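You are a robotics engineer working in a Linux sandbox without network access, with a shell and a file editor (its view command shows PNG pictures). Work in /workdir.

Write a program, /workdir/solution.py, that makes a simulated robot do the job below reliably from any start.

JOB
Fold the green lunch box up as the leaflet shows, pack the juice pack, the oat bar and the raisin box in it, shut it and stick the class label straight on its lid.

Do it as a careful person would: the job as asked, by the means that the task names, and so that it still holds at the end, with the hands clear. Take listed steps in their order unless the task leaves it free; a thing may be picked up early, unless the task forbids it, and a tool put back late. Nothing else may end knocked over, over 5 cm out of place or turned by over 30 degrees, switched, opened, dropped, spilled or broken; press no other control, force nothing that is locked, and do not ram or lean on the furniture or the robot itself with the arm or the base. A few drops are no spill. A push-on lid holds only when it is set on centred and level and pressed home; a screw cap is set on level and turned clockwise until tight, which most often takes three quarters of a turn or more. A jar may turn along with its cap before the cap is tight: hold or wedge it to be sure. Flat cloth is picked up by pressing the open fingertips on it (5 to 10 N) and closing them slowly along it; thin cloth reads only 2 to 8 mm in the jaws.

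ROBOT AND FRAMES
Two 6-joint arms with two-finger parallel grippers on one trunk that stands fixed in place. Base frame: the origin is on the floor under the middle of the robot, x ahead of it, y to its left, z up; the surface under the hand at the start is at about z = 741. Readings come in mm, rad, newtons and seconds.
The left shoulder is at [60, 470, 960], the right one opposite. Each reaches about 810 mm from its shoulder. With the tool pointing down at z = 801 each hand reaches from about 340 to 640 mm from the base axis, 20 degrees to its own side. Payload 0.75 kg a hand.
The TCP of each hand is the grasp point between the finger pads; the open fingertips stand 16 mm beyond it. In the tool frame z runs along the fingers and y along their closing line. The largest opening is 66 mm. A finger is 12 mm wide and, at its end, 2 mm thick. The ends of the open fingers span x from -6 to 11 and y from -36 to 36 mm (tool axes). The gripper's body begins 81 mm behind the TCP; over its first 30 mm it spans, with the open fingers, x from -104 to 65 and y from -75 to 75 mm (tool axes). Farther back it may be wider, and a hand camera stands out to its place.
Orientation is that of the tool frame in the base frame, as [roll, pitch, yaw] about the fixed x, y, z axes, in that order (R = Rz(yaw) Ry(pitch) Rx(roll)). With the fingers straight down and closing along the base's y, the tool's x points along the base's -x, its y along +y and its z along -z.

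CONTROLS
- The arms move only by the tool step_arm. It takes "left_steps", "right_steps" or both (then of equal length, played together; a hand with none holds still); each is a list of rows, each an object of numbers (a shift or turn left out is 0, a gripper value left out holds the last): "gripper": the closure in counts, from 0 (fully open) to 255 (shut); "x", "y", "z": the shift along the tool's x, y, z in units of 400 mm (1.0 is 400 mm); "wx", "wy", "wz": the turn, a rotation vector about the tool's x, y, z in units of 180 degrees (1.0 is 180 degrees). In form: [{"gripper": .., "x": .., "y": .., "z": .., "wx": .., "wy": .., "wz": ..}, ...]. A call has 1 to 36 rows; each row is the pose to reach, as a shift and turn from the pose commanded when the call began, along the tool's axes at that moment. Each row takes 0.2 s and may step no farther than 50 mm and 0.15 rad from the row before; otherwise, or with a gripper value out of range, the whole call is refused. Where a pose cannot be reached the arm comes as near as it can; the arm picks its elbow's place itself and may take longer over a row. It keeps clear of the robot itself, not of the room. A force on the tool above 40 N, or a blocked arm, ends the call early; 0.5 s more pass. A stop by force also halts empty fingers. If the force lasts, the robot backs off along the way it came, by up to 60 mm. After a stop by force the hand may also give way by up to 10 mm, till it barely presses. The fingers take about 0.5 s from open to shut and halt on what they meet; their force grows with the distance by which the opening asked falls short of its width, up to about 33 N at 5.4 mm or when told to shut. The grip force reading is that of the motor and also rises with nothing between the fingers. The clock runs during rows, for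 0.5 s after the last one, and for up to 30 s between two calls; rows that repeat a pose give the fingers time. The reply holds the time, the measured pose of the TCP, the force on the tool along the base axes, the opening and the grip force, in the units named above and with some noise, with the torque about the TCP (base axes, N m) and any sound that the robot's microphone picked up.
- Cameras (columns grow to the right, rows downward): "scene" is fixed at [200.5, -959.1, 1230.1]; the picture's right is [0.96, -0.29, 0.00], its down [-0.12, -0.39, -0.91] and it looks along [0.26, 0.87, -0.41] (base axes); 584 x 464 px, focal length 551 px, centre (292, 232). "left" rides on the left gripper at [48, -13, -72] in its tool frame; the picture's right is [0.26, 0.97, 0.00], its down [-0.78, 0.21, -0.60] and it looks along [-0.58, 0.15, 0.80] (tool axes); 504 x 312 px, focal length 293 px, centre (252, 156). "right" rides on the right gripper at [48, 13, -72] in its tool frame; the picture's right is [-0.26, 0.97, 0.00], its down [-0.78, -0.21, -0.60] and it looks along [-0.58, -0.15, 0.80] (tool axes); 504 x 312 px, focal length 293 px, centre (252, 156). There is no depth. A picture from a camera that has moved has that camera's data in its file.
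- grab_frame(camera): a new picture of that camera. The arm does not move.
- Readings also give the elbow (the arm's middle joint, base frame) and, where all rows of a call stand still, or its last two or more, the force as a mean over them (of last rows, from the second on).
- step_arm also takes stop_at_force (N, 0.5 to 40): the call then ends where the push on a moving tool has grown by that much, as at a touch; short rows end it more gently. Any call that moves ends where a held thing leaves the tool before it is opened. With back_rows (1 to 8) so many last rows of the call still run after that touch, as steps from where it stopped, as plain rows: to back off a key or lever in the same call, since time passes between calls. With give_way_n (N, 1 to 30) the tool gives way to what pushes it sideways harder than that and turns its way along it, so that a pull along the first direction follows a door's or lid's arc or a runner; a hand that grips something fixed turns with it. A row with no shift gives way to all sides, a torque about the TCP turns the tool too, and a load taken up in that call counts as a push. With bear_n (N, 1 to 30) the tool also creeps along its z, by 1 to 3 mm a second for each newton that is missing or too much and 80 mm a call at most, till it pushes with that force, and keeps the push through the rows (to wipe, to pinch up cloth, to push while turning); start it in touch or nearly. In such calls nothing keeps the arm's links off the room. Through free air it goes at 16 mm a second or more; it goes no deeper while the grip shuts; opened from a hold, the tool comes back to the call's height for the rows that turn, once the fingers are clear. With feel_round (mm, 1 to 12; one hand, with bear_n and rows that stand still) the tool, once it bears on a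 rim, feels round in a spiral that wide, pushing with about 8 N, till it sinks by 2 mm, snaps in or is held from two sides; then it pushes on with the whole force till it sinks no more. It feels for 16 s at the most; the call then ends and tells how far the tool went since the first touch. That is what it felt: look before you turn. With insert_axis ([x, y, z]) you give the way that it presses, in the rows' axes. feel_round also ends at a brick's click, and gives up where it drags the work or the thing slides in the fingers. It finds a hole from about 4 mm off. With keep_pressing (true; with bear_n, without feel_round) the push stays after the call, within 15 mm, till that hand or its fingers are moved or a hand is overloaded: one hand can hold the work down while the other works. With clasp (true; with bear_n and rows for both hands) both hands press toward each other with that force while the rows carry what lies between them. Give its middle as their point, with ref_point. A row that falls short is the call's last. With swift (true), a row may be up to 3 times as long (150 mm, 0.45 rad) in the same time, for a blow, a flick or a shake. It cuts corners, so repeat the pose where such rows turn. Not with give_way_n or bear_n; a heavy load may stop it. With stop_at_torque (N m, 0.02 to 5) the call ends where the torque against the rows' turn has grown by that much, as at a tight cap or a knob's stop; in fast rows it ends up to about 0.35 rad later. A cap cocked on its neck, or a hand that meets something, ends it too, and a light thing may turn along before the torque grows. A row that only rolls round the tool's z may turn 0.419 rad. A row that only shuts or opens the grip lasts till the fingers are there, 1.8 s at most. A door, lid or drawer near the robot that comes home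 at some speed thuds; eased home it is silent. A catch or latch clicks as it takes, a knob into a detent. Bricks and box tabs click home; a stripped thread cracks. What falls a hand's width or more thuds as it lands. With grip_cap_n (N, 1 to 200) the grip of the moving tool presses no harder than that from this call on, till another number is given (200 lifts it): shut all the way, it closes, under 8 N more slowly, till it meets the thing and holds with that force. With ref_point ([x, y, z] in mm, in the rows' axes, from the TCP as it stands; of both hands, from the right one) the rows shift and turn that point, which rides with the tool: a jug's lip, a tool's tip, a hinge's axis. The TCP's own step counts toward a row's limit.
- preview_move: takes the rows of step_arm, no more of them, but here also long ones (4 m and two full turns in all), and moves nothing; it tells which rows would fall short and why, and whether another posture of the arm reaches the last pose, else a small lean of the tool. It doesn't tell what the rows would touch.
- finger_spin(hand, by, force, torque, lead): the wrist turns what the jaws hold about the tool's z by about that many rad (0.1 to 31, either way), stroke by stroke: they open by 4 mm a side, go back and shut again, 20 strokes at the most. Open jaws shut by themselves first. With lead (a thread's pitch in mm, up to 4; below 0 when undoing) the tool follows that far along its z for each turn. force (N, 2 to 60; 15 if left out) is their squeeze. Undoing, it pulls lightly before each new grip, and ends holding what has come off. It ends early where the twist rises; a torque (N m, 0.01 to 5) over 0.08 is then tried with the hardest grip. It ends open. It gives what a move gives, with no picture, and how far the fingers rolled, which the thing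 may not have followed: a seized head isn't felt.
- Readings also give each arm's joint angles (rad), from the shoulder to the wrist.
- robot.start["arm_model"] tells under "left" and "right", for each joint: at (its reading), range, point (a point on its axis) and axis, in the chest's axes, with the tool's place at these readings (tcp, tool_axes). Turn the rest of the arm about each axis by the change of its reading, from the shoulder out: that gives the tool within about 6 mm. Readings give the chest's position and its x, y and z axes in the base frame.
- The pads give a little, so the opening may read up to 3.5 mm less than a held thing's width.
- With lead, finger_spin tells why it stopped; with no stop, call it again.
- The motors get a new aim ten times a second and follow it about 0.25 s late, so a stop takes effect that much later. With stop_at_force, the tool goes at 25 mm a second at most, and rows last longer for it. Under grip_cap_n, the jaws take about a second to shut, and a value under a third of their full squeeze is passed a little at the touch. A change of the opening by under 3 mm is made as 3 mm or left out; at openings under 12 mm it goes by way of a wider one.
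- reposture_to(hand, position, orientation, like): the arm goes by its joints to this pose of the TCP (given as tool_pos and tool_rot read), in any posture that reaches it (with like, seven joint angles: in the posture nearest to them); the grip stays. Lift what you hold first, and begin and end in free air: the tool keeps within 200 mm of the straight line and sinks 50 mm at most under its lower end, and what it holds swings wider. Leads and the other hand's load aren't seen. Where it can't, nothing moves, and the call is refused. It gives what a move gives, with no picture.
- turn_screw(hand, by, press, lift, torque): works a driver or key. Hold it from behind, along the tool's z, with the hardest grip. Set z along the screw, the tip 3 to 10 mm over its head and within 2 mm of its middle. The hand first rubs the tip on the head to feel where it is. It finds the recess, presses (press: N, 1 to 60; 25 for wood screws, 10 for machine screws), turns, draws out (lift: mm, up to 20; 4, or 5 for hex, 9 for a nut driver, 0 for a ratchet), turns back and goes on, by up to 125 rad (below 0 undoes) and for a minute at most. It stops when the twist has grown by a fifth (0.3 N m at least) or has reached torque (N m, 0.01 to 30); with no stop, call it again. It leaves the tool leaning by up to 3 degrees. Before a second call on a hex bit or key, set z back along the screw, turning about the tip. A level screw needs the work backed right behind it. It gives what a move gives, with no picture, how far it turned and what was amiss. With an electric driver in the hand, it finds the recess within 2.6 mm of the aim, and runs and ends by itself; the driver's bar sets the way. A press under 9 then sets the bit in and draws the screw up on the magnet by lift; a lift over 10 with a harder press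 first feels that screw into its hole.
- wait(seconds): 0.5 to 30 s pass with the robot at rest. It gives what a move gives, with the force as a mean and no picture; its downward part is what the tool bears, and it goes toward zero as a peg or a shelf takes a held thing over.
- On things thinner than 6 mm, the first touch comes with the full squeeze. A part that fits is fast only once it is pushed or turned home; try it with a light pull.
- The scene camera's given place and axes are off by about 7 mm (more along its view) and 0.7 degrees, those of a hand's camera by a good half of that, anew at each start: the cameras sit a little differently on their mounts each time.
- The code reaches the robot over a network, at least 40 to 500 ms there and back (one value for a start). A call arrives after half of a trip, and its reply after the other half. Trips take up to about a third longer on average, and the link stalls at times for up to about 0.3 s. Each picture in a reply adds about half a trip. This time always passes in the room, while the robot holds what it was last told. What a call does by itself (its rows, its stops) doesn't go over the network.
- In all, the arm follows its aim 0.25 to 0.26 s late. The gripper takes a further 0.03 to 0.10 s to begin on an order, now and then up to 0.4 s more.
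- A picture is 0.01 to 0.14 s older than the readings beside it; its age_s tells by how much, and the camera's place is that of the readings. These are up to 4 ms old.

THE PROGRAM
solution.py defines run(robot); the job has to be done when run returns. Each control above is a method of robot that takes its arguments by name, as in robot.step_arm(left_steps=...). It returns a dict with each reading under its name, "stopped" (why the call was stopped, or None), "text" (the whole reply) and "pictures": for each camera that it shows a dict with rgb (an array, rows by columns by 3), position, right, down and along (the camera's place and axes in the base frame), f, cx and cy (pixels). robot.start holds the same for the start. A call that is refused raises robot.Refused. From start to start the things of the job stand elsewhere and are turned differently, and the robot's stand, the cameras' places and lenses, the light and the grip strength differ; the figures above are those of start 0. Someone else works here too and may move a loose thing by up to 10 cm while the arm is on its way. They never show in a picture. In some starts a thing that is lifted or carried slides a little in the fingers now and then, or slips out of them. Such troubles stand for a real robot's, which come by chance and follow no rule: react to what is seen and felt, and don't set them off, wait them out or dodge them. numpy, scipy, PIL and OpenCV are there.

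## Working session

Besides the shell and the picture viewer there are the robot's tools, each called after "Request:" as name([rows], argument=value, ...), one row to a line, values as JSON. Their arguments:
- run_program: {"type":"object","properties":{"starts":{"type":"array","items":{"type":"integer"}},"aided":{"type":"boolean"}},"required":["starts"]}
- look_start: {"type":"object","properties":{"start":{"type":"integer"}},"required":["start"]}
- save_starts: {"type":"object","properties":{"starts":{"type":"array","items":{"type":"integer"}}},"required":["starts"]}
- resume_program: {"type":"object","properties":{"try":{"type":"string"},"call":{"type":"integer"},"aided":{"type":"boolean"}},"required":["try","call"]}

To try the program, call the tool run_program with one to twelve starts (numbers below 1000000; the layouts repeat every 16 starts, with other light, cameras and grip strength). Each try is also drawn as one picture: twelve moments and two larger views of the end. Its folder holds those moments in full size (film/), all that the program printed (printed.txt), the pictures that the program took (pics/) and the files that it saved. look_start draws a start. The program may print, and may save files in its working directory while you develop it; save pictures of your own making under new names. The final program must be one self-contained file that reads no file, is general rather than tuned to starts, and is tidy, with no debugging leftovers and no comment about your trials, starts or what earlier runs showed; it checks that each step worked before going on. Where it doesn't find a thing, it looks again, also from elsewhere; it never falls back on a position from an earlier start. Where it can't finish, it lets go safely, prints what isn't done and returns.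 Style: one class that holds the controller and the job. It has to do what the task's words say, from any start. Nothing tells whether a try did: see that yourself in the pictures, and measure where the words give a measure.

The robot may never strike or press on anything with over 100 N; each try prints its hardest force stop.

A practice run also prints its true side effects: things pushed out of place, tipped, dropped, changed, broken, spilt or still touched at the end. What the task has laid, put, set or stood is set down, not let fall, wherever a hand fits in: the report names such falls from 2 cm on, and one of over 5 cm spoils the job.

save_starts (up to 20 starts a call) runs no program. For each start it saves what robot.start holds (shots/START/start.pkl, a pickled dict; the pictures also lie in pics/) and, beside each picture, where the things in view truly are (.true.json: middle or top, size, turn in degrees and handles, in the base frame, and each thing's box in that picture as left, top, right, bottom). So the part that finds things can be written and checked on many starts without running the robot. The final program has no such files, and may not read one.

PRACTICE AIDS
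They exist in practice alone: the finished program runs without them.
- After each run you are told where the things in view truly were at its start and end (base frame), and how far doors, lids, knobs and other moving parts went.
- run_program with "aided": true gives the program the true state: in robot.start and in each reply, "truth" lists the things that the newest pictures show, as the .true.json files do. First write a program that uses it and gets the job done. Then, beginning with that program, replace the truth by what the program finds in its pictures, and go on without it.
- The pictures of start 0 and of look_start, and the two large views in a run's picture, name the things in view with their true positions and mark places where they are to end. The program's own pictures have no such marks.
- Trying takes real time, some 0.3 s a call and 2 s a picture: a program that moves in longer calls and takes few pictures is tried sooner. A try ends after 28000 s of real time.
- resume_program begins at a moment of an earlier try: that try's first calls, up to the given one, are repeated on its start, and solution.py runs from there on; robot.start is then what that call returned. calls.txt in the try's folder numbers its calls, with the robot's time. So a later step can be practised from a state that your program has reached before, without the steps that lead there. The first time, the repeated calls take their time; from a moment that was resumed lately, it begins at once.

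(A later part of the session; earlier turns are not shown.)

Request:
run_program(starts=[1,4,5,7,11,13], aided=true)

```text
start 1: the program ran to its end; ended at 276 s after 147 calls; force stops 1, the hardest at 49 N; side effects: none; picture: runs/101_start1/film.png
truly, at the start (base frame, mm): green lunch box middle [406.0, 114.0, 748.0], turned 100.0 degrees; juice pack middle [401.0, -222.0, 762.0], turned -45.0 degrees; green lunch box inside top [402.0, 113.0, 750.0], turned 100.0 degrees; oat bar middle [571.0, -125.0, 755.0], turned -66.0 degrees; raisin box middle [315.0, -150.0, 756.0], turned -80.0 degrees; class label middle [277.0, 546.0, 822.0], turned -69.0 degrees; green lunch box right outer wall middle [385.0, 240.0, 748.0], turned to -0.0 degrees (shut 90.0, open 0.0); green lunch box right back ear middle [306.0, 217.0, 748.0], turned to 0.0 degrees (shut 90.0, open 0.0); green lunch box right wall top middle [379.0, 271.0, 748.0], turned to 0.0 degrees (shut 90.0, open 0.0); green lunch box right inner wall middle [374.0, 303.0, 748.0], turned to 0.0 degrees (shut 90.0, open 0.0); green lunch box right front ear middle [467.0, 244.0, 748.0], turned to -0.0 degrees (shut 90.0, open 0.0); green lunch box back wall middle [324.0, 100.0, 748.0], turned to -0.0 degrees (shut 90.0, open 0.0); green lunch box front wall middle [488.0, 128.0, 748.0], turned to 0.0 degrees (shut 90.0, open 0.0); green lunch box right lid wing middle [225.0, 193.0, 748.0], turned to 0.0 degrees (shut 90.0, open 0.0); green lunch box left lid wing middle [261.0, -20.0, 748.0], turned to 0.0 degrees (shut 90.0, open 0.0); green lunch box lid middle [244.0, 86.0, 748.0], turned to -0.0 degrees (shut 90.0, open 0.0)
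truly, at the end (base frame, mm): green lunch box middle [320.0, 139.0, 748.0], turned 88.0 degrees; juice pack middle [401.0, -222.0, 762.0], turned -45.0 degrees; green lunch box inside top [316.0, 139.0, 750.0], turned 88.0 degrees; oat bar middle [571.0, -125.0, 755.0], turned -66.0 degrees; raisin box middle [315.0, -150.0, 756.0], turned -80.0 degrees; class label middle [277.0, 546.0, 822.0], turned -69.0 degrees; label feeder middle [317.0, 561.0, 784.0], turned -69.0 degrees; green lunch box right inner wall middle [327.0, 331.0, 749.0], turned to 1.3 degrees (shut 90.0, open 0.0); green lunch box right wall top middle [326.0, 299.0, 748.0], turned to 0.9 degrees (shut 90.0, open 0.0); green lunch box right front ear middle [382.0, 255.0, 776.0], turned to -4.0 degrees (shut 90.0, open 0.0); green lunch box right outer wall middle [325.0, 266.0, 748.0], turned to 0.0 degrees (shut 90.0, open 0.0); green lunch box right back ear middle [243.0, 261.0, 748.0], turned to 0.2 degrees (shut 90.0, open 0.0); green lunch box right lid wing middle [159.0, 253.0, 748.0], turned to 0.1 degrees (shut 90.0, open 0.0); leaflet middle [609.0, 384.0, 879.0], turned -56.0 degrees; green lunch box front wall middle [376.0, 137.0, 777.0], turned to 85.9 degrees (shut 90.0, open 0.0); green lunch box back wall middle [237.0, 142.0, 748.0], turned to -0.0 degrees (shut 90.0, open 0.0)
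truly, parts that move: green lunch box right outer wall turns from 90 (shut) to 0 (open) degrees: -0 at the start, -11.7 to 0.7 on the way, 0 at the end; green lunch box right back ear turns from 90 (shut) to 0 (open) degrees: 0 at the start, 0 to 0.2 on the way, 0.2 at the end; green lunch box right wall top turns from 90 (shut) to 0 (open) degrees: 0 at the start, 0 to 9.3 on the way, 0.9 at the end; green lunch box right inner wall turns from 90 (shut) to 0 (open) degrees: 0 at the start, 0 to 1.7 on the way, 1.3 at the end; green lunch box right front ear turns from 90 (shut) to 0 (open) degrees: -0 at the start, -22.9 to 68.4 on the way, -4 at the end; green lunch box back wall turns from 90 (shut) to 0 (open) degrees: -0 at the start, -0 to 1.9 on the way, -0 at the end; green lunch box front wall turns from 90 (shut) to 0 (open) degrees: 0 at the start, 0 to 145.5 on the way, 85.9 at the end; green lunch box right lid wing turns from 90 (shut) to 0 (open) degrees: 0 at the start, 0 to 0.1 on the way, 0.1 at the end

start 4: the program ran to its end; ended at 1752 s after 873 calls; force stops 0; side effects: none; picture: runs/101_start4/film.png
truly, at the start (base frame, mm): green lunch box middle [355.0, -97.0, 744.0], turned -100.0 degrees; juice pack middle [627.0, -315.0, 758.0], turned 110.0 degrees; green lunch box inside top [359.0, -98.0, 746.0], turned -100.0 degrees; oat bar middle [361.0, -508.0, 751.0], turned -81.0 degrees; raisin box middle [355.0, -367.0, 752.0], turned -63.0 degrees; class label middle [623.0, 246.0, 818.0], turned -86.0 degrees; green lunch box left outer wall middle [377.0, 29.0, 744.0], turned to -0.0 degrees (shut 90.0, open 0.0); green lunch box left wall top middle [382.0, 60.0, 744.0], turned to 0.0 degrees (shut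 90.0, open 0.0); green lunch box left front ear middle [295.0, 33.0, 744.0], turned to -0.0 degrees (shut 90.0, open 0.0); green lunch box left inner wall middle [387.0, 92.0, 744.0], turned to 0.0 degrees (shut 90.0, open 0.0); green lunch box right inner wall middle [323.0, -286.0, 744.0], turned to 0.0 degrees (shut 90.0, open 0.0); green lunch box right wall top middle [329.0, -255.0, 744.0], turned to 0.0 degrees (shut 90.0, open 0.0); green lunch box left back ear middle [456.0, 6.0, 744.0], turned to 0.0 degrees (shut 90.0, open 0.0); green lunch box right outer wall middle [334.0, -223.0, 744.0], turned to -0.0 degrees (shut 90.0, open 0.0); green lunch box front wall middle [274.0, -83.0, 744.0], turned to -0.0 degrees (shut 90.0, open 0.0); green lunch box right back ear middle [416.0, -228.0, 744.0], turned to 0.0 degrees (shut 90.0, open 0.0)
truly, at the end (base frame, mm): juice pack middle [352.0, -280.0, 761.0], turned 33.0 degrees; class label middle [623.0, 246.0, 818.0], turned -86.0 degrees; green lunch box right lid wing middle [331.0, -296.0, 816.0], turned to 88.0 degrees (shut 90.0, open 0.0); green lunch box right wall top middle [327.0, -303.0, 803.0], turned to 77.3 degrees (shut 90.0, open 0.0); green lunch box right outer wall middle [324.0, -305.0, 774.0], turned to 89.7 degrees (shut 90.0, open 0.0); green lunch box right inner wall middle [330.0, -300.0, 775.0], turned to 101.8 degrees (shut 90.0, open 0.0); green lunch box lid middle [410.0, -255.0, 833.0], turned to 53.2 degrees (shut 90.0, open 0.0); green lunch box tuck flap middle [371.0, -202.0, 852.0], turned to 60.7 degrees (shut 90.0, open 0.0); green lunch box back wall middle [435.0, -290.0, 773.0], turned to 91.3 degrees (shut 90.0, open 0.0); green lunch box front wall middle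 [372.0, -203.0, 773.0], turned to 90.7 degrees (shut 90.0, open 0.0); green lunch box left lid wing middle [473.0, -193.0, 816.0], turned to 88.0 degrees (shut 90.0, open 0.0); green lunch box left wall top middle [481.0, -191.0, 803.0], turned to 83.3 degrees (shut 90.0, open 0.0); green lunch box left outer wall middle [483.0, -189.0, 774.0], turned to 89.6 degrees (shut 90.0, open 0.0)
truly, parts that move: green lunch box left outer wall turns from 90 (shut) to 0 (open) degrees: -0 at the start, -1.3 to 90.9 on the way, 89.6 at the end; green lunch box left wall top turns from 90 (shut) to 0 (open) degrees: 0 at the start, -0.1 to 96 on the way, 83.3 at the end; green lunch box left front ear turns from 90 (shut) to 0 (open) degrees: -0 at the start, -15.8 to 139.2 on the way, 89.5 at the end; green lunch box left inner wall turns from 90 (shut) to 0 (open) degrees: 0 at the start, 0 to 98.9 on the way, 96 at the end; green lunch box right inner wall turns from 90 (shut) to 0 (open) degrees: 0 at the start, 0 to 120.7 on the way, 101.8 at the end; green lunch box right wall top turns from 90 (shut) to 0 (open) degrees: 0 at the start, 0 to 79.4 on the way, 77.3 at the end; green lunch box left back ear turns from 90 (shut) to 0 (open) degrees: 0 at the start, -1.3 to 128.8 on the way, 89.5 at the end; green lunch box right outer wall turns from 90 (shut) to 0 (open) degrees: -0 at the start, -7.7 to 91.2 on the way, 89.7 at the end

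start 5: the program ran to its end; ended at 1306 s after 643 calls; force stops 0; side effects: none; picture: runs/101_start5/film.png
truly, at the start (base frame, mm): green lunch box middle [324.0, 430.0, 745.0], turned -39.0 degrees; juice pack middle [641.0, 294.0, 759.0], turned 80.0 degrees; green lunch box inside top [326.0, 434.0, 747.0], turned -39.0 degrees; oat bar middle [676.0, 435.0, 752.0], turned -83.0 degrees; raisin box middle [539.0, 672.0, 753.0], turned -116.0 degrees; class label middle [126.0, 790.0, 819.0], turned -24.0 degrees; green lunch box back wall middle [376.0, 495.0, 745.0], turned to -0.0 degrees (shut 90.0, open 0.0); green lunch box front wall middle [271.0, 367.0, 745.0], turned to 0.0 degrees (shut 90.0, open 0.0); green lunch box right outer wall middle [422.0, 349.0, 745.0], turned to -0.0 degrees (shut 90.0, open 0.0); green lunch box right back ear middle [467.0, 418.0, 745.0], turned to 0.0 degrees (shut 90.0, open 0.0); green lunch box right wall top middle [447.0, 329.0, 745.0], turned to 0.0 degrees (shut 90.0, open 0.0); green lunch box lid middle [428.0, 557.0, 745.0], turned to -0.0 degrees (shut 90.0, open 0.0); green lunch box right front ear middle [363.0, 292.0, 745.0], turned to -0.0 degrees (shut 90.0, open 0.0); green lunch box left outer wall middle [225.0, 511.0, 745.0], turned to -0.0 degrees (shut 90.0, open 0.0); green lunch box left back ear middle [284.0, 569.0, 745.0], turned to 0.0 degrees (shut 90.0, open 0.0); green lunch box right lid wing middle [512.0, 489.0, 745.0], turned to 0.0 degrees (shut 90.0, open 0.0)
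truly, at the end (base frame, mm): green lunch box middle [380.0, 513.0, 745.0], turned 49.0 degrees; class label middle [392.0, 519.0, 803.0], turned 48.0 degrees; green lunch box lid middle [380.0, 514.0, 801.0], turned to 91.4 degrees (shut 90.0, open 0.0); green lunch box left wall top middle [318.0, 442.0, 804.0], turned to 80.8 degrees (shut 90.0, open 0.0); green lunch box right wall top middle [444.0, 585.0, 804.0], turned to 84.4 degrees (shut 90.0, open 0.0); green lunch box back wall middle [340.0, 549.0, 775.0], turned to 91.1 degrees (shut 90.0, open 0.0); green lunch box front wall middle [421.0, 477.0, 774.0], turned to 89.3 degrees (shut 90.0, open 0.0); green lunch box tuck flap middle [419.0, 479.0, 773.0], turned to 88.1 degrees (shut 90.0, open 0.0); green lunch box left lid wing middle [322.0, 448.0, 780.0], turned to 89.0 degrees (shut 90.0, open 0.0); green lunch box right lid wing middle [438.0, 579.0, 780.0], turned to 89.0 degrees (shut 90.0, open 0.0); green lunch box left inner wall middle [320.0, 445.0, 776.0], turned to 98.4 degrees (shut 90.0, open 0.0); green lunch box right inner wall middle [441.0, 582.0, 776.0], turned to 94.9 degrees (shut 90.0, open 0.0); green lunch box left outer wall middle [315.0, 439.0, 775.0], turned to 89.6 degrees (shut 90.0, open 0.0); green lunch box right outer wall middle [446.0, 587.0, 775.0], turned to 89.5 degrees (shut 90.0, open 0.0); leaflet middle [545.0, 867.0, 877.0], turned -28.0 degrees; label feeder middle [143.0, 830.0, 781.0], turned -24.0 degrees
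truly, parts that move: green lunch box back wall turns from 90 (shut) to 0 (open) degrees: -0 at the start, -0.1 to 139.9 on the way, 91.1 at the end; green lunch box front wall turns from 90 (shut) to 0 (open) degrees: 0 at the start, 0 to 143.7 on the way, 89.3 at the end; green lunch box right outer wall turns from 90 (shut) to 0 (open) degrees: -0 at the start, -0 to 90.9 on the way, 89.5 at the end; green lunch box right back ear turns from 90 (shut) to 0 (open) degrees: 0 at the start, -1.3 to 129.4 on the way, 89.5 at the end; green lunch box right wall top turns from 90 (shut) to 0 (open) degrees: 0 at the start, 0 to 95.2 on the way, 84.4 at the end; green lunch box lid turns from 90 (shut) to 0 (open) degrees: -0 at the start, -2.9 to 91.4 on the way, 91.4 at the end; green lunch box right front ear turns from 90 (shut) to 0 (open) degrees: -0 at the start, -18.2 to 139.8 on the way, 89.5 at the end; green lunch box left outer wall turns from 90 (shut) to 0 (open) degrees: -0 at the start, -4.6 to 92.1 on the way, 89.6 at the end

start 7: the program ran to its end; ended at 207 s after 124 calls; force stops 1, the hardest at 40 N; side effects: none; picture: runs/101_start7/film.png
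truly, at the start (base frame, mm): green lunch box middle [347.0, 133.0, 740.0], turned 156.0 degrees; juice pack middle [551.0, -362.0, 753.0], turned -81.0 degrees; green lunch box inside top [345.0, 129.0, 741.0], turned 156.0 degrees; oat bar middle [403.0, -161.0, 747.0], turned -156.0 degrees; raisin box middle [657.0, -235.0, 747.0], turned -66.0 degrees; class label middle [281.0, 350.0, 814.0], turned -56.0 degrees; green lunch box front wall middle [380.0, 209.0, 740.0], turned to 0.0 degrees (shut 90.0, open 0.0); green lunch box left front ear middle [488.0, 160.0, 740.0], turned to -0.0 degrees (shut 90.0, open 0.0); green lunch box right front ear middle [271.0, 255.0, 740.0], turned to -0.0 degrees (shut 90.0, open 0.0); green lunch box left outer wall middle [463.0, 82.0, 740.0], turned to -0.0 degrees (shut 90.0, open 0.0); green lunch box back wall middle [313.0, 57.0, 740.0], turned to -0.0 degrees (shut 90.0, open 0.0); green lunch box right outer wall middle [230.0, 184.0, 740.0], turned to -0.0 degrees (shut 90.0, open 0.0); label feeder middle [316.0, 374.0, 776.0], turned -56.0 degrees; green lunch box left wall top middle [493.0, 69.0, 740.0], turned to 0.0 degrees (shut 90.0, open 0.0); green lunch box right wall top middle [200.0, 197.0, 740.0], turned to 0.0 degrees (shut 90.0, open 0.0); green lunch box left back ear middle [423.0, 11.0, 740.0], turned to 0.0 degrees (shut 90.0, open 0.0)
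truly, at the end (base frame, mm): green lunch box middle [342.0, 129.0, 740.0], turned 161.0 degrees; juice pack middle [551.0, -362.0, 753.0], turned -81.0 degrees; green lunch box inside top [341.0, 125.0, 742.0], turned 161.0 degrees; oat bar middle [403.0, -161.0, 747.0], turned -156.0 degrees; raisin box middle [657.0, -235.0, 747.0], turned -66.0 degrees; class label middle [281.0, 350.0, 814.0], turned -56.0 degrees; label feeder middle [316.0, 374.0, 776.0], turned -56.0 degrees; green lunch box right front ear middle [257.0, 245.0, 740.0], turned to 0.0 degrees (shut 90.0, open 0.0); green lunch box front wall middle [369.0, 207.0, 740.0], turned to -0.0 degrees (shut 90.0, open 0.0); green lunch box right wall top middle [191.0, 181.0, 740.0], turned to 0.0 degrees (shut 90.0, open 0.0); green lunch box right inner wall middle [161.0, 192.0, 740.0], turned to 0.0 degrees (shut 90.0, open 0.0); green lunch box right outer wall middle [221.0, 171.0, 740.0], turned to 0.0 degrees (shut 90.0, open 0.0)
truly, parts that move: green lunch box front wall turns from 90 (shut) to 0 (open) degrees: 0 at the start, 0 to 0 on the way, -0 at the end; green lunch box left front ear turns from 90 (shut) to 0 (open) degrees: -0 at the start, -0 to 59 on the way, 26.4 at the end; green lunch box right front ear turns from 90 (shut) to 0 (open) degrees: -0 at the start, -0 to -0 on the way, 0 at the end; green lunch box left outer wall turns from 90 (shut) to 0 (open) degrees: -0 at the start, -0 to -0 on the way, 0 at the end; green lunch box back wall turns from 90 (shut) to 0 (open) degrees: -0 at the start, -0 to -0 on the way, -0 at the end; green lunch box right outer wall turns from 90 (shut) to 0 (open) degrees: -0 at the start, -0 to -0 on the way, 0 at the end; green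 lunch box left wall top turns from 90 (shut) to 0 (open) degrees: 0 at the start, 0 to 0 on the way, 0 at the end; green lunch box right wall top turns from 90 (shut) to 0 (open) degrees: 0 at the start, 0 to 0 on the way, 0 at the end

start 11: the program ran to its end; ended at 902 s after 411 calls; force stops 0; side effects: none; picture: runs/101_start11/film.png
truly, at the start (base frame, mm): green lunch box middle [377.0, -28.0, 735.0], turned -81.0 degrees; juice pack middle [428.0, -304.0, 749.0], turned -70.0 degrees; green lunch box inside top [381.0, -27.0, 737.0], turned -81.0 degrees; oat bar middle [562.0, -238.0, 742.0], turned -161.0 degrees; raisin box middle [548.0, -399.0, 743.0], turned 58.0 degrees; class label middle [521.0, 297.0, 809.0], turned -50.0 degrees; green lunch box left outer wall middle [357.0, 98.0, 735.0], turned to -0.0 degrees (shut 90.0, open 0.0); green lunch box left wall top middle [352.0, 130.0, 735.0], turned to 0.0 degrees (shut 90.0, open 0.0); green lunch box left inner wall middle [347.0, 161.0, 735.0], turned to 0.0 degrees (shut 90.0, open 0.0); green lunch box left front ear middle [278.0, 77.0, 735.0], turned to -0.0 degrees (shut 90.0, open 0.0); green lunch box right inner wall middle [406.0, -217.0, 735.0], turned to 0.0 degrees (shut 90.0, open 0.0); green lunch box left back ear middle [439.0, 102.0, 735.0], turned to 0.0 degrees (shut 90.0, open 0.0); green lunch box right wall top middle [401.0, -186.0, 735.0], turned to 0.0 degrees (shut 90.0, open 0.0); green lunch box front wall middle [295.0, -41.0, 735.0], turned to 0.0 degrees (shut 90.0, open 0.0); green lunch box right outer wall middle [396.0, -154.0, 735.0], turned to -0.0 degrees (shut 90.0, open 0.0); green lunch box right front ear middle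 [314.0, -158.0, 735.0], turned to -0.0 degrees (shut 90.0, open 0.0)
truly, at the end (base frame, mm): green lunch box middle [294.0, -24.0, 784.0], turned -71.0 degrees; juice pack middle [428.0, -304.0, 749.0], turned -70.0 degrees; green lunch box inside top [296.0, -23.0, 781.0], turned -71.0 degrees; oat bar middle [561.0, -241.0, 742.0], turned -158.0 degrees; raisin box middle [548.0, -399.0, 743.0], turned 58.0 degrees; class label middle [521.0, 297.0, 809.0], turned -50.0 degrees; green lunch box right inner wall middle [380.0, -191.0, 797.0], turned to 1.3 degrees (shut 90.0, open 0.0); green lunch box right wall top middle [361.0, -166.0, 792.0], turned to 0.5 degrees (shut 90.0, open 0.0); green lunch box right front ear middle [336.0, -119.0, 845.0], turned to 67.6 degrees (shut 90.0, open 0.0); label feeder middle [554.0, 324.0, 771.0], turned -50.0 degrees; green lunch box right outer wall middle [343.0, -140.0, 788.0], turned to 18.1 degrees (shut 90.0, open 0.0); green lunch box left front ear middle [272.0, 71.0, 844.0], turned to 85.5 degrees (shut 90.0, open 0.0)
truly, parts that move: green lunch box left outer wall turns from 90 (shut) to 0 (open) degrees: -0 at the start, -0 to 2.4 on the way, 0.8 at the end; green lunch box left wall top turns from 90 (shut) to 0 (open) degrees: 0 at the start, 0 to 0.9 on the way, 0.7 at the end; green lunch box left inner wall turns from 90 (shut) to 0 (open) degrees: 0 at the start, -0.3 to 0.3 on the way, 0.3 at the end; green lunch box left front ear turns from 90 (shut) to 0 (open) degrees: -0 at the start, -1.2 to 144.4 on the way, 85.5 at the end; green lunch box right inner wall turns from 90 (shut) to 0 (open) degrees: 0 at the start, 0 to 1.4 on the way, 1.3 at the end; green lunch box left back ear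 turns from 90 (shut) to 0 (open) degrees: 0 at the start, -1.3 to 1.3 on the way, -0.5 at the end; green lunch box right wall top turns from 90 (shut) to 0 (open) degrees: 0 at the start, 0 to 9.3 on the way, 0.5 at the end; green lunch box front wall turns from 90 (shut) to 0 (open) degrees: 0 at the start, 0 to 103.2 on the way, 56.8 at the end

start 13: the program ran to its end; ended at 1245 s after 526 calls; force stops 0; side effects: none; picture: runs/101_start13/film.png
truly, at the start (base frame, mm): green lunch box middle [417.0, -10.0, 735.0], turned 72.0 degrees; juice pack middle [352.0, -359.0, 749.0], turned -95.0 degrees; green lunch box inside top [413.0, -9.0, 737.0], turned 72.0 degrees; oat bar middle [495.0, -327.0, 742.0], turned 31.0 degrees; raisin box middle [261.0, -193.0, 743.0], turned 53.0 degrees; class label middle [493.0, 400.0, 809.0], turned -64.0 degrees; green lunch box back wall middle [337.0, 15.0, 735.0], turned to -0.0 degrees (shut 90.0, open 0.0); green lunch box right back ear middle [375.0, 127.0, 735.0], turned to 0.0 degrees (shut 90.0, open 0.0); green lunch box right lid wing middle [292.0, 143.0, 735.0], turned to 0.0 degrees (shut 90.0, open 0.0); green lunch box lid middle [260.0, 40.0, 735.0], turned to -0.0 degrees (shut 90.0, open 0.0); green lunch box right outer wall middle [455.0, 111.0, 735.0], turned to -0.0 degrees (shut 90.0, open 0.0); green lunch box right wall top middle [465.0, 142.0, 735.0], turned to 0.0 degrees (shut 90.0, open 0.0); green lunch box tuck flap middle [186.0, 63.0, 735.0], turned to -0.0 degrees (shut 90.0, open 0.0); green lunch box right inner wall middle [475.0, 172.0, 735.0], turned to 0.0 degrees (shut 90.0, open 0.0); green lunch box left back ear middle [303.0, -99.0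, 735.0], turned to 0.0 degrees (shut 90.0, open 0.0); green lunch box left lid wing middle [227.0, -63.0, 735.0], turned to 0.0 degrees (shut 90.0, open 0.0)
truly, at the end (base frame, mm): green lunch box middle [492.0, -59.0, 735.0], turned -42.0 degrees; juice pack middle [352.0, -362.0, 749.0], turned -94.0 degrees; oat bar middle [495.0, -327.0, 742.0], turned 31.0 degrees; raisin box middle [261.0, -193.0, 743.0], turned 53.0 degrees; class label middle [493.0, 400.0, 809.0], turned -64.0 degrees; label feeder middle [532.0, 419.0, 771.0], turned -64.0 degrees
truly, parts that move: green lunch box back wall turns from 90 (shut) to 0 (open) degrees: -0 at the start, -0.1 to 140.3 on the way, 67.8 at the end; green lunch box right back ear turns from 90 (shut) to 0 (open) degrees: 0 at the start, -6.7 to 121.9 on the way, 71.2 at the end; green lunch box right lid wing turns from 90 (shut) to 0 (open) degrees: 0 at the start, 0 to 1.2 on the way, 1.1 at the end; green lunch box lid turns from 90 (shut) to 0 (open) degrees: -0 at the start, -0.9 to 0.2 on the way, -0.6 at the end; green lunch box right outer wall turns from 90 (shut) to 0 (open) degrees: -0 at the start, -4.3 to 91 on the way, 44.1 at the end; green lunch box right wall top turns from 90 (shut) to 0 (open) degrees: 0 at the start, 0 to 2.6 on the way, 0.8 at the end; green lunch box tuck flap turns from 90 (shut) to 0 (open) degrees: -0 at the start, -0 to -0 on the way, 0 at the end; green lunch box right inner wall turns from 90 (shut) to 0 (open) degrees: 0 at the start, 0 to 1.4 on the way, 0.9 at the end
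```

```bash
cd /workdir; cat /tmp/mall.txt; ls runs | tail -12; wc -l dev/src/*; cat dev/o.sh; cat dev/harness.py
```

```text
0:38/8/0 2:36/4/1 3:47/8/3 4:37/8/0 6:48/8/3 7:11/0/3Setback('there is no room to fold the front') 8:37/7/0 9:47/6/3 10:32/4/0 12:37/7/0 14:48/8/3 15:45/6/3 18:47/8/3 34:44/6/3 21:33/5/0 22:35/5/0 23:11/0/3Setback('there is no room to fold the front') 40:44/8/2 26:13/1/3Setback('there is no room to fold the front') 42:39/10/0 27:47/9/3 44:50/9/3 45:46/5/3 30:40/10/0 46:45/5/3 31:51/11/3 
095_start7
096_start1
097_start1
098_start1
099_start4
100_start4
101_start1
101_start11
101_start13
101_start4
101_start5
101_start7
   248 dev/src/00_head.py
   188 dev/src/10_arm.py
   116 dev/src/20_world.py
   245 dev/src/30_sight.py
   265 dev/src/40_plan.py
   195 dev/src/50_survey.py
   323 dev/src/60_fold.py
   158 dev/src/70_pack.py
    66 dev/src/80_shut.py
    90 dev/src/90_label.py
    46 dev/src/95_job.py
  1940 total
#!/bin/bash
# o.sh [pattern-to-drop] : out.txt of the latest run(s)
n=$(ls /workdir/runs | sort | tail -1 | cut -d_ -f1)
for d in /workdir/runs/${n}_*; do echo "# $(basename $d)"; grep -Ev "${1:-^obs.* ok }" $d/out.txt | cut -c1-${W:-200} | head -${N:-70}; done

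import builtins,pickle,base64,zlib,time,traceback
np.set_printoptions(precision=1,suppress=True,linewidth=220)
MOCK=None
_out=open('out.txt','w')
def print(*a): builtins.print(*[x[:150] if isinstance(x,str) and x.startswith('Setback') else x for x in a],file=_out,flush=True)
TN={'front':'front wall','back':'back wall','lid':'lid','flap':'tuck flap'}
for _s in SIDES:
    TN.update({f'{_s} front ear':f'{_s} front ear',f'{_s} back ear':f'{_s} back ear',f'{_s} outer':f'{_s} outer wall',f'{_s} top':f'{_s} wall top',f'{_s} inner':f'{_s} inner wall',f'{_s} wing':f'{_s} lid wing'})
def abbr(n): return ''.join(w[0] for w in n.split()) if ' ' in n else {'lid':'lid'}.get(n,n[:2])
class Spy:
    def __init__(s,r): s.r=r; s.start=r.start; s.Refused=r.Refused; s.n=0; s.truth={}; s.new={}; s.note(r.start); s.log=[]
    def note(s,L):
        s.new={t['name'].replace('green lunch box ',''):t for t in L.get('truth') or []}; s.truth.update(s.new)
    def __getattr__(s,name):
        def call(**k):
            L=getattr(s.r,name)(**k); s.n+=1; s.note(L)
            if name!='grab_frame':
                extra=[l for l in L['text'].split('\n') if not l.startswith(('left_','right_','t:','chest','left joints','right joints','stops so far'))]
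                if extra: print('  !',s.n,' '.join(extra).split(';')[0][:110])
            return L
        return call
KEEP=('aim','adrift','push','variant','command','friction','opening','hand','things','casts','state','covariance','load','workers','table','memory','clicks','done','tries','packed','middle','on_table')
class Dev(LunchBoxJob):
    verbose=0; cheat=False
    def __init__(s,robot):
        super().__init__(Spy(robot)); s.obs=[]; s.pics={}; s.ck={}; s.finds=[]
        if CKPT:
            d=pickle.loads(zlib.decompress(base64.b85decode(CKPT))); s.robot.n=d.pop('n'); s.robot.truth=d.pop('truth'); s.__dict__.update(d)
    def mark(s,name):
        s.ck[name]=pickle.dumps(dict({k:getattr(s,k) for k in KEEP if hasattr(s,k)},n=s.robot.n,truth=s.robot.truth)); print('== MARK',name,s.robot.n,'t',s.reply['t'],'cpu',round(time.process_time()))
    def prepare(s,cam,pic):
        v=super().prepare(cam,pic); v.n=s.robot.n
        s.pics[v.n,cam]=dict(pic={k:x for k,x in pic.items() if k!='rgb'},reply={k:x for k,x in s.reply.items() if k not in('pictures','truth','text','arm_model')},truth=s.robot.new,state=s.state.copy())
        return v
    def brief(s,T=None):
        T=s.robot.new if T is None else T; b=T.get('green lunch box'); o=''
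        if b: o='d%s %.1f t%s '%(apply(inv(s.footing()),vec(*b['centre'])-1.5*Z),wrap(b['yaw']-s.state[YAW]),b['tilt'])
        return o+' '.join('%s=%.0f'%(abbr(n),T[t]['now']) for n,t in TN.items() if t in T and abs(T[t]['now']-s.angle(n))>1.5)
    def observe(s,views,doubts=(),*a,**k):
        s.obs.append(dict(views=[(v.n,v.camera) for v in views],doubts=doubts,a=a,k=k,state=s.state.copy(),cov=s.covariance.copy(),things=pickle.dumps({n:(t.body.corners,t.pose) for n,t in s.things.items()}),casts={c:[np.median(x,0)] if x else [] for c,x in s.casts.items()},truth=dict(s.robot.truth)))
        old=s.state.copy(); ok=super().observe(views,doubts,*a,**k); T={}
        for v in views: T.update(s.pics[v.n,v.camera]['truth'])
        s.obs[-1].update(after=s.state.copy(),seen=T,ok=ok)
        print('obs%d'%(len(s.obs)-1),views[-1].n,''.join(v.camera[0] for v in views),'ok' if ok else 'FAIL','%d/%d'%s.quality[::-1],'mv %.0f %.0f'%(norm((s.state-old)[:2]),(s.state-old)[YAW]),' '.join('%s:%.0f'%(abbr(n) if n!='floor' else 'tip',s.angle(n)) for n,p in s.panels.items() if abs(s.state-old)[p.index]>2),'|',s.brief(T))
        if s.cheat:
            for n,t in TN.items():
                if t in T and abs(T[t]['now']-s.angle(n))>3: s.state[s.panels[n].index]=T[t]['now']
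        return ok
    chunk=0
    def move(s,w,*a,**k):
        if s.chunk and len(w)>s.chunk+2:
            p=k.get('push',0); p0=s.push
            for i in range(0,len(w),s.chunk): s.move(w[i:i+s.chunk],*a,**dict(k,push=p and p0+(p-p0)*min(1,(i+s.chunk)/len(w))))
            return
        try: super().move(w,*a,**k)
        finally:
            if s.verbose:
                R=s.footing()[:3,:3]
                print('  mv',s.robot.n,'err',(apply(s.tool(),TIP)-apply(w[-1][0],TIP))@R,'F',(np.array(s.reply[s.hand+'_contact_force'])@R).round(),'w %.0f/%.1f %.0f'%(w[-1][1],s.width(),s.reply[s.hand+'_gripper_force']),'p%.0f'%s.push,*([np.int32(1000*(s.read_joints(s.hand)-s.aim[s.hand])),''.join('-0+'[int(round(f))+1] for f in s.friction[s.hand])] if s.verbose>1 else []))
            if s.trace: s.S('  >')
    trace=False; shown={}
    def S(s,tag,all=False):
        s.robot.grab_frame(camera='scene'); T=s.robot.truth; b=T['green lunch box']; o=[]
        for n,t in TN.items():
            if t in T and abs(T[t]['now']-s.shown.get(n,0))>1.5: o.append('%s=%.0f'%(abbr(n),T[t]['now'])); s.shown[n]=T[t]['now']
        if s.handpics: s.robot.grab_frame(camera=s.hand)
        if o or tag!='  >': print(tag,s.robot.n,'t%.0f w%.1f p%.0f'%(s.reply['t'],s.width(),s.push),'box %.0f %.0f'%tuple(apply(inv(s.footing()),vec(*b['centre']))[:2]),round(wrap(b['yaw']-s.state[YAW])),b['tilt'],*o)
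    def perform(s,*strokes,**k):
        def spy(st):
            def act(legs,**v):
                d=s.state[:3]-SHOULDER[s.hand]
                print('DO',s.last,'t%.0f'%s.reply['t'],st.name.replace(' the ',' '),s.hand[0],*[x if isinstance(x,str) else np.int32(x[:2,3] if np.ndim(x)==2 else x) for x in v.values()],'@%.0f %.0f %.0f'%(*s.state[:2],wrap(s.state[YAW])),'r%.0f/%.0f'%(norm(d[:2]),wrap(s.state[YAW]-bearing(d))))
                if MOCK: MOCK.doing=st.name
                if st.name.split()[0] in s.watch: s.trace=True
                try: return st.act(legs,**v)
                finally:
                    s.trace=False
                    if st.name.split()[0] in('lift','fold','lock','shut'): s.S('  =')
                    if st.name.split()[0] in('pack','stick','press'): s.items()
            return st._replace(act=act)
        return super().perform(*map(spy,strokes),**k)
    def get_ready(s,*a):
        r=super().get_ready(*a)
        s.ck['s%d'%s.robot.n]=pickle.dumps(dict({k:getattr(s,k) for k in KEEP if hasattr(s,k)},n=s.robot.n,truth=s.robot.truth)); s.last=s.robot.n
        return r
    watch=(); caps=dict(lift=5,fold=3,lock=0,shut=1,pack=2,set=2,take=4,stick=1)
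    def is_stuck(s):
        return s.setbacks>3 or any(c>s.caps.get(n.split()[0],99) for n,c in s.tries.items() if not (n.split()[0] in('lock','shut') and n.split()[2] in s.done))
    def T(s,r,chunk=0,hand=False):
        def act(legs,**v):
            s.trace=True; s.chunk=chunk; s.handpics=hand
            try: r.act(legs,**v)
            finally: s.trace=False; s.chunk=0; s.handpics=False
        return r._replace(act=act)
    handpics=False
    def items(s):
        if MOCK: return
        T=s.robot.truth; b=T['back wall']; yaw=bearing(b['axis']); yaw=s.state[YAW]+wrap(yaw-s.state[YAW],180)
        B=shift(vec(*b['centre'][:2],s.state[TABLE]))@turn(Z,yaw)@shift(-54*Y)
        print('  items',*['%s %s %.0f t%s;'%(n[:3],apply(inv(B),vec(*T[n]['centre'])).round(),wrap(T[n]['yaw']-yaw,180),T[n]['tilt']) for n in list(FOOD)+['class label'] if n in T and norm(vec(*T[n]['centre'])-B[:3,3])<120])
    def find(s,view,name,near,reach):
        rec=dict(view=(view.n,view.camera),name=name,near=near,reach=reach,state=s.state.copy(),things=pickle.dumps({n:(t.body.corners,t.pose) for n,t in s.things.items()}),casts={c:[np.median(x,0)] if x else [] for c,x in s.casts.items()})
        ok=super().find(view,name,near,reach); t=s.pics[view.n,view.camera]['truth'].get({'feeder':'class label'}.get(name,name)); s.finds.append(dict(rec,truth=t))
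        if t and view.camera!='scene':
            P=shift(vec(*t['centre']))@turn(Z,t['yaw']); D=inv(P)@s.things[name].pose if ok else None
            if not ok or s.lk<.75 or norm(D[:2,3])>15 or abs(wrap(bearing(D[:,0]),180))>4:
                print('find%d'%(len(s.finds)-1),view.n,name,reach,'%.2f'%s.lk,*([D[:3,3],round(wrap(bearing(D[:,0]),180))] if ok else ['FAIL']))
                if s.cheat and name in FOOD and (not ok or norm(D[:2,3])>9 or abs(wrap(bearing(D[:,0]),180))>8):
                    P[2,3]=s.state[TABLE]+FOOD[name][2]/2; s.things[name]=SimpleNamespace(body=solid(corners(*np.outer(FOOD[name],(-.5,.5)))),pose=P); ok=True
        return ok
    def glimpse(s,*a):
        r=super().glimpse(*a); s.lk=r[0]; return r
    lk=1
    def why(s,st,hand='left',chart=True):
        make,variants,moving=st.plan,st.variants,st.moving
        R=np.arange(260,661,50); A=np.arange(-180,180,10); M=np.full((len(R),len(A)),-1.); PP=s.panel_poses()
        for v in variants:
            poses,_=s.course(make(**v)); B=[(b,p) for p in poses for b in [s.lens[hand]]+s.gripper]
            g={n:s.gap(B,apply(PP[n],s.panels[n].body.cloud)) for n in s.panels if n not in moving}; g['table']=min(apply(p,b.corners)[:,2].min() for b,p in B)-s.state[TABLE]
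            bad={n:round(x) for n,x in g.items() if x<1}
            if bad: print(*v.values(),bad); continue
            mv=np.array([[s.footing(s.placed((60+r,SHOULDER[hand][1],a))) for a in A] for r in R])@inv(s.footing())
            for b in(1,-1): M=np.maximum(M,s.joint_room(s.inverse(hand,mv[:,:,None]@np.array(poses),b)))
        d=s.state[:3]-SHOULDER[hand]; print('    -180     -90      0        90   now r %.0f yaw %.0f'%(norm(d[:2]),wrap(s.state[YAW]-bearing(d))))
        for r,m in zip(R,M):
            if chart and m.max()>0: print(r,''.join('#' if x>.15 else '+' if x>0 else '.' for x in m))
    def check_things(s):
        T=s.robot.truth; o=''
        for n,t in s.things.items():
            k={'feeder':'class label'}.get(n,n)
            if k in T: o+=' %s %s %.1f'%(n[:3],t.pose[:3,3]-T[k]['centre'],wrap(bearing(t.pose[:,0])-T[k]['yaw'],180))
        print('things',o)
    def angles(s,cam='scene'):
        s.snap(cam); T=s.robot.truth; print('   now',' '.join('%s=%.0f'%(abbr(n),T[t]['now']) for n,t in TN.items() if t in T and abs(T[t]['now'])>2))
def run(robot):
    j=Dev(robot)
    try: test(j)
    except Exception as e: print(*['%s:%d'%(f.name,f.lineno) for f in traceback.extract_tb(e.__traceback__)][1:],repr(e))
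    finally:
        j.mark('end'); pickle.dump(dict(obs=j.obs,pics=j.pics,ck=j.ck,finds=j.finds),open('log.pkl','wb'))
```

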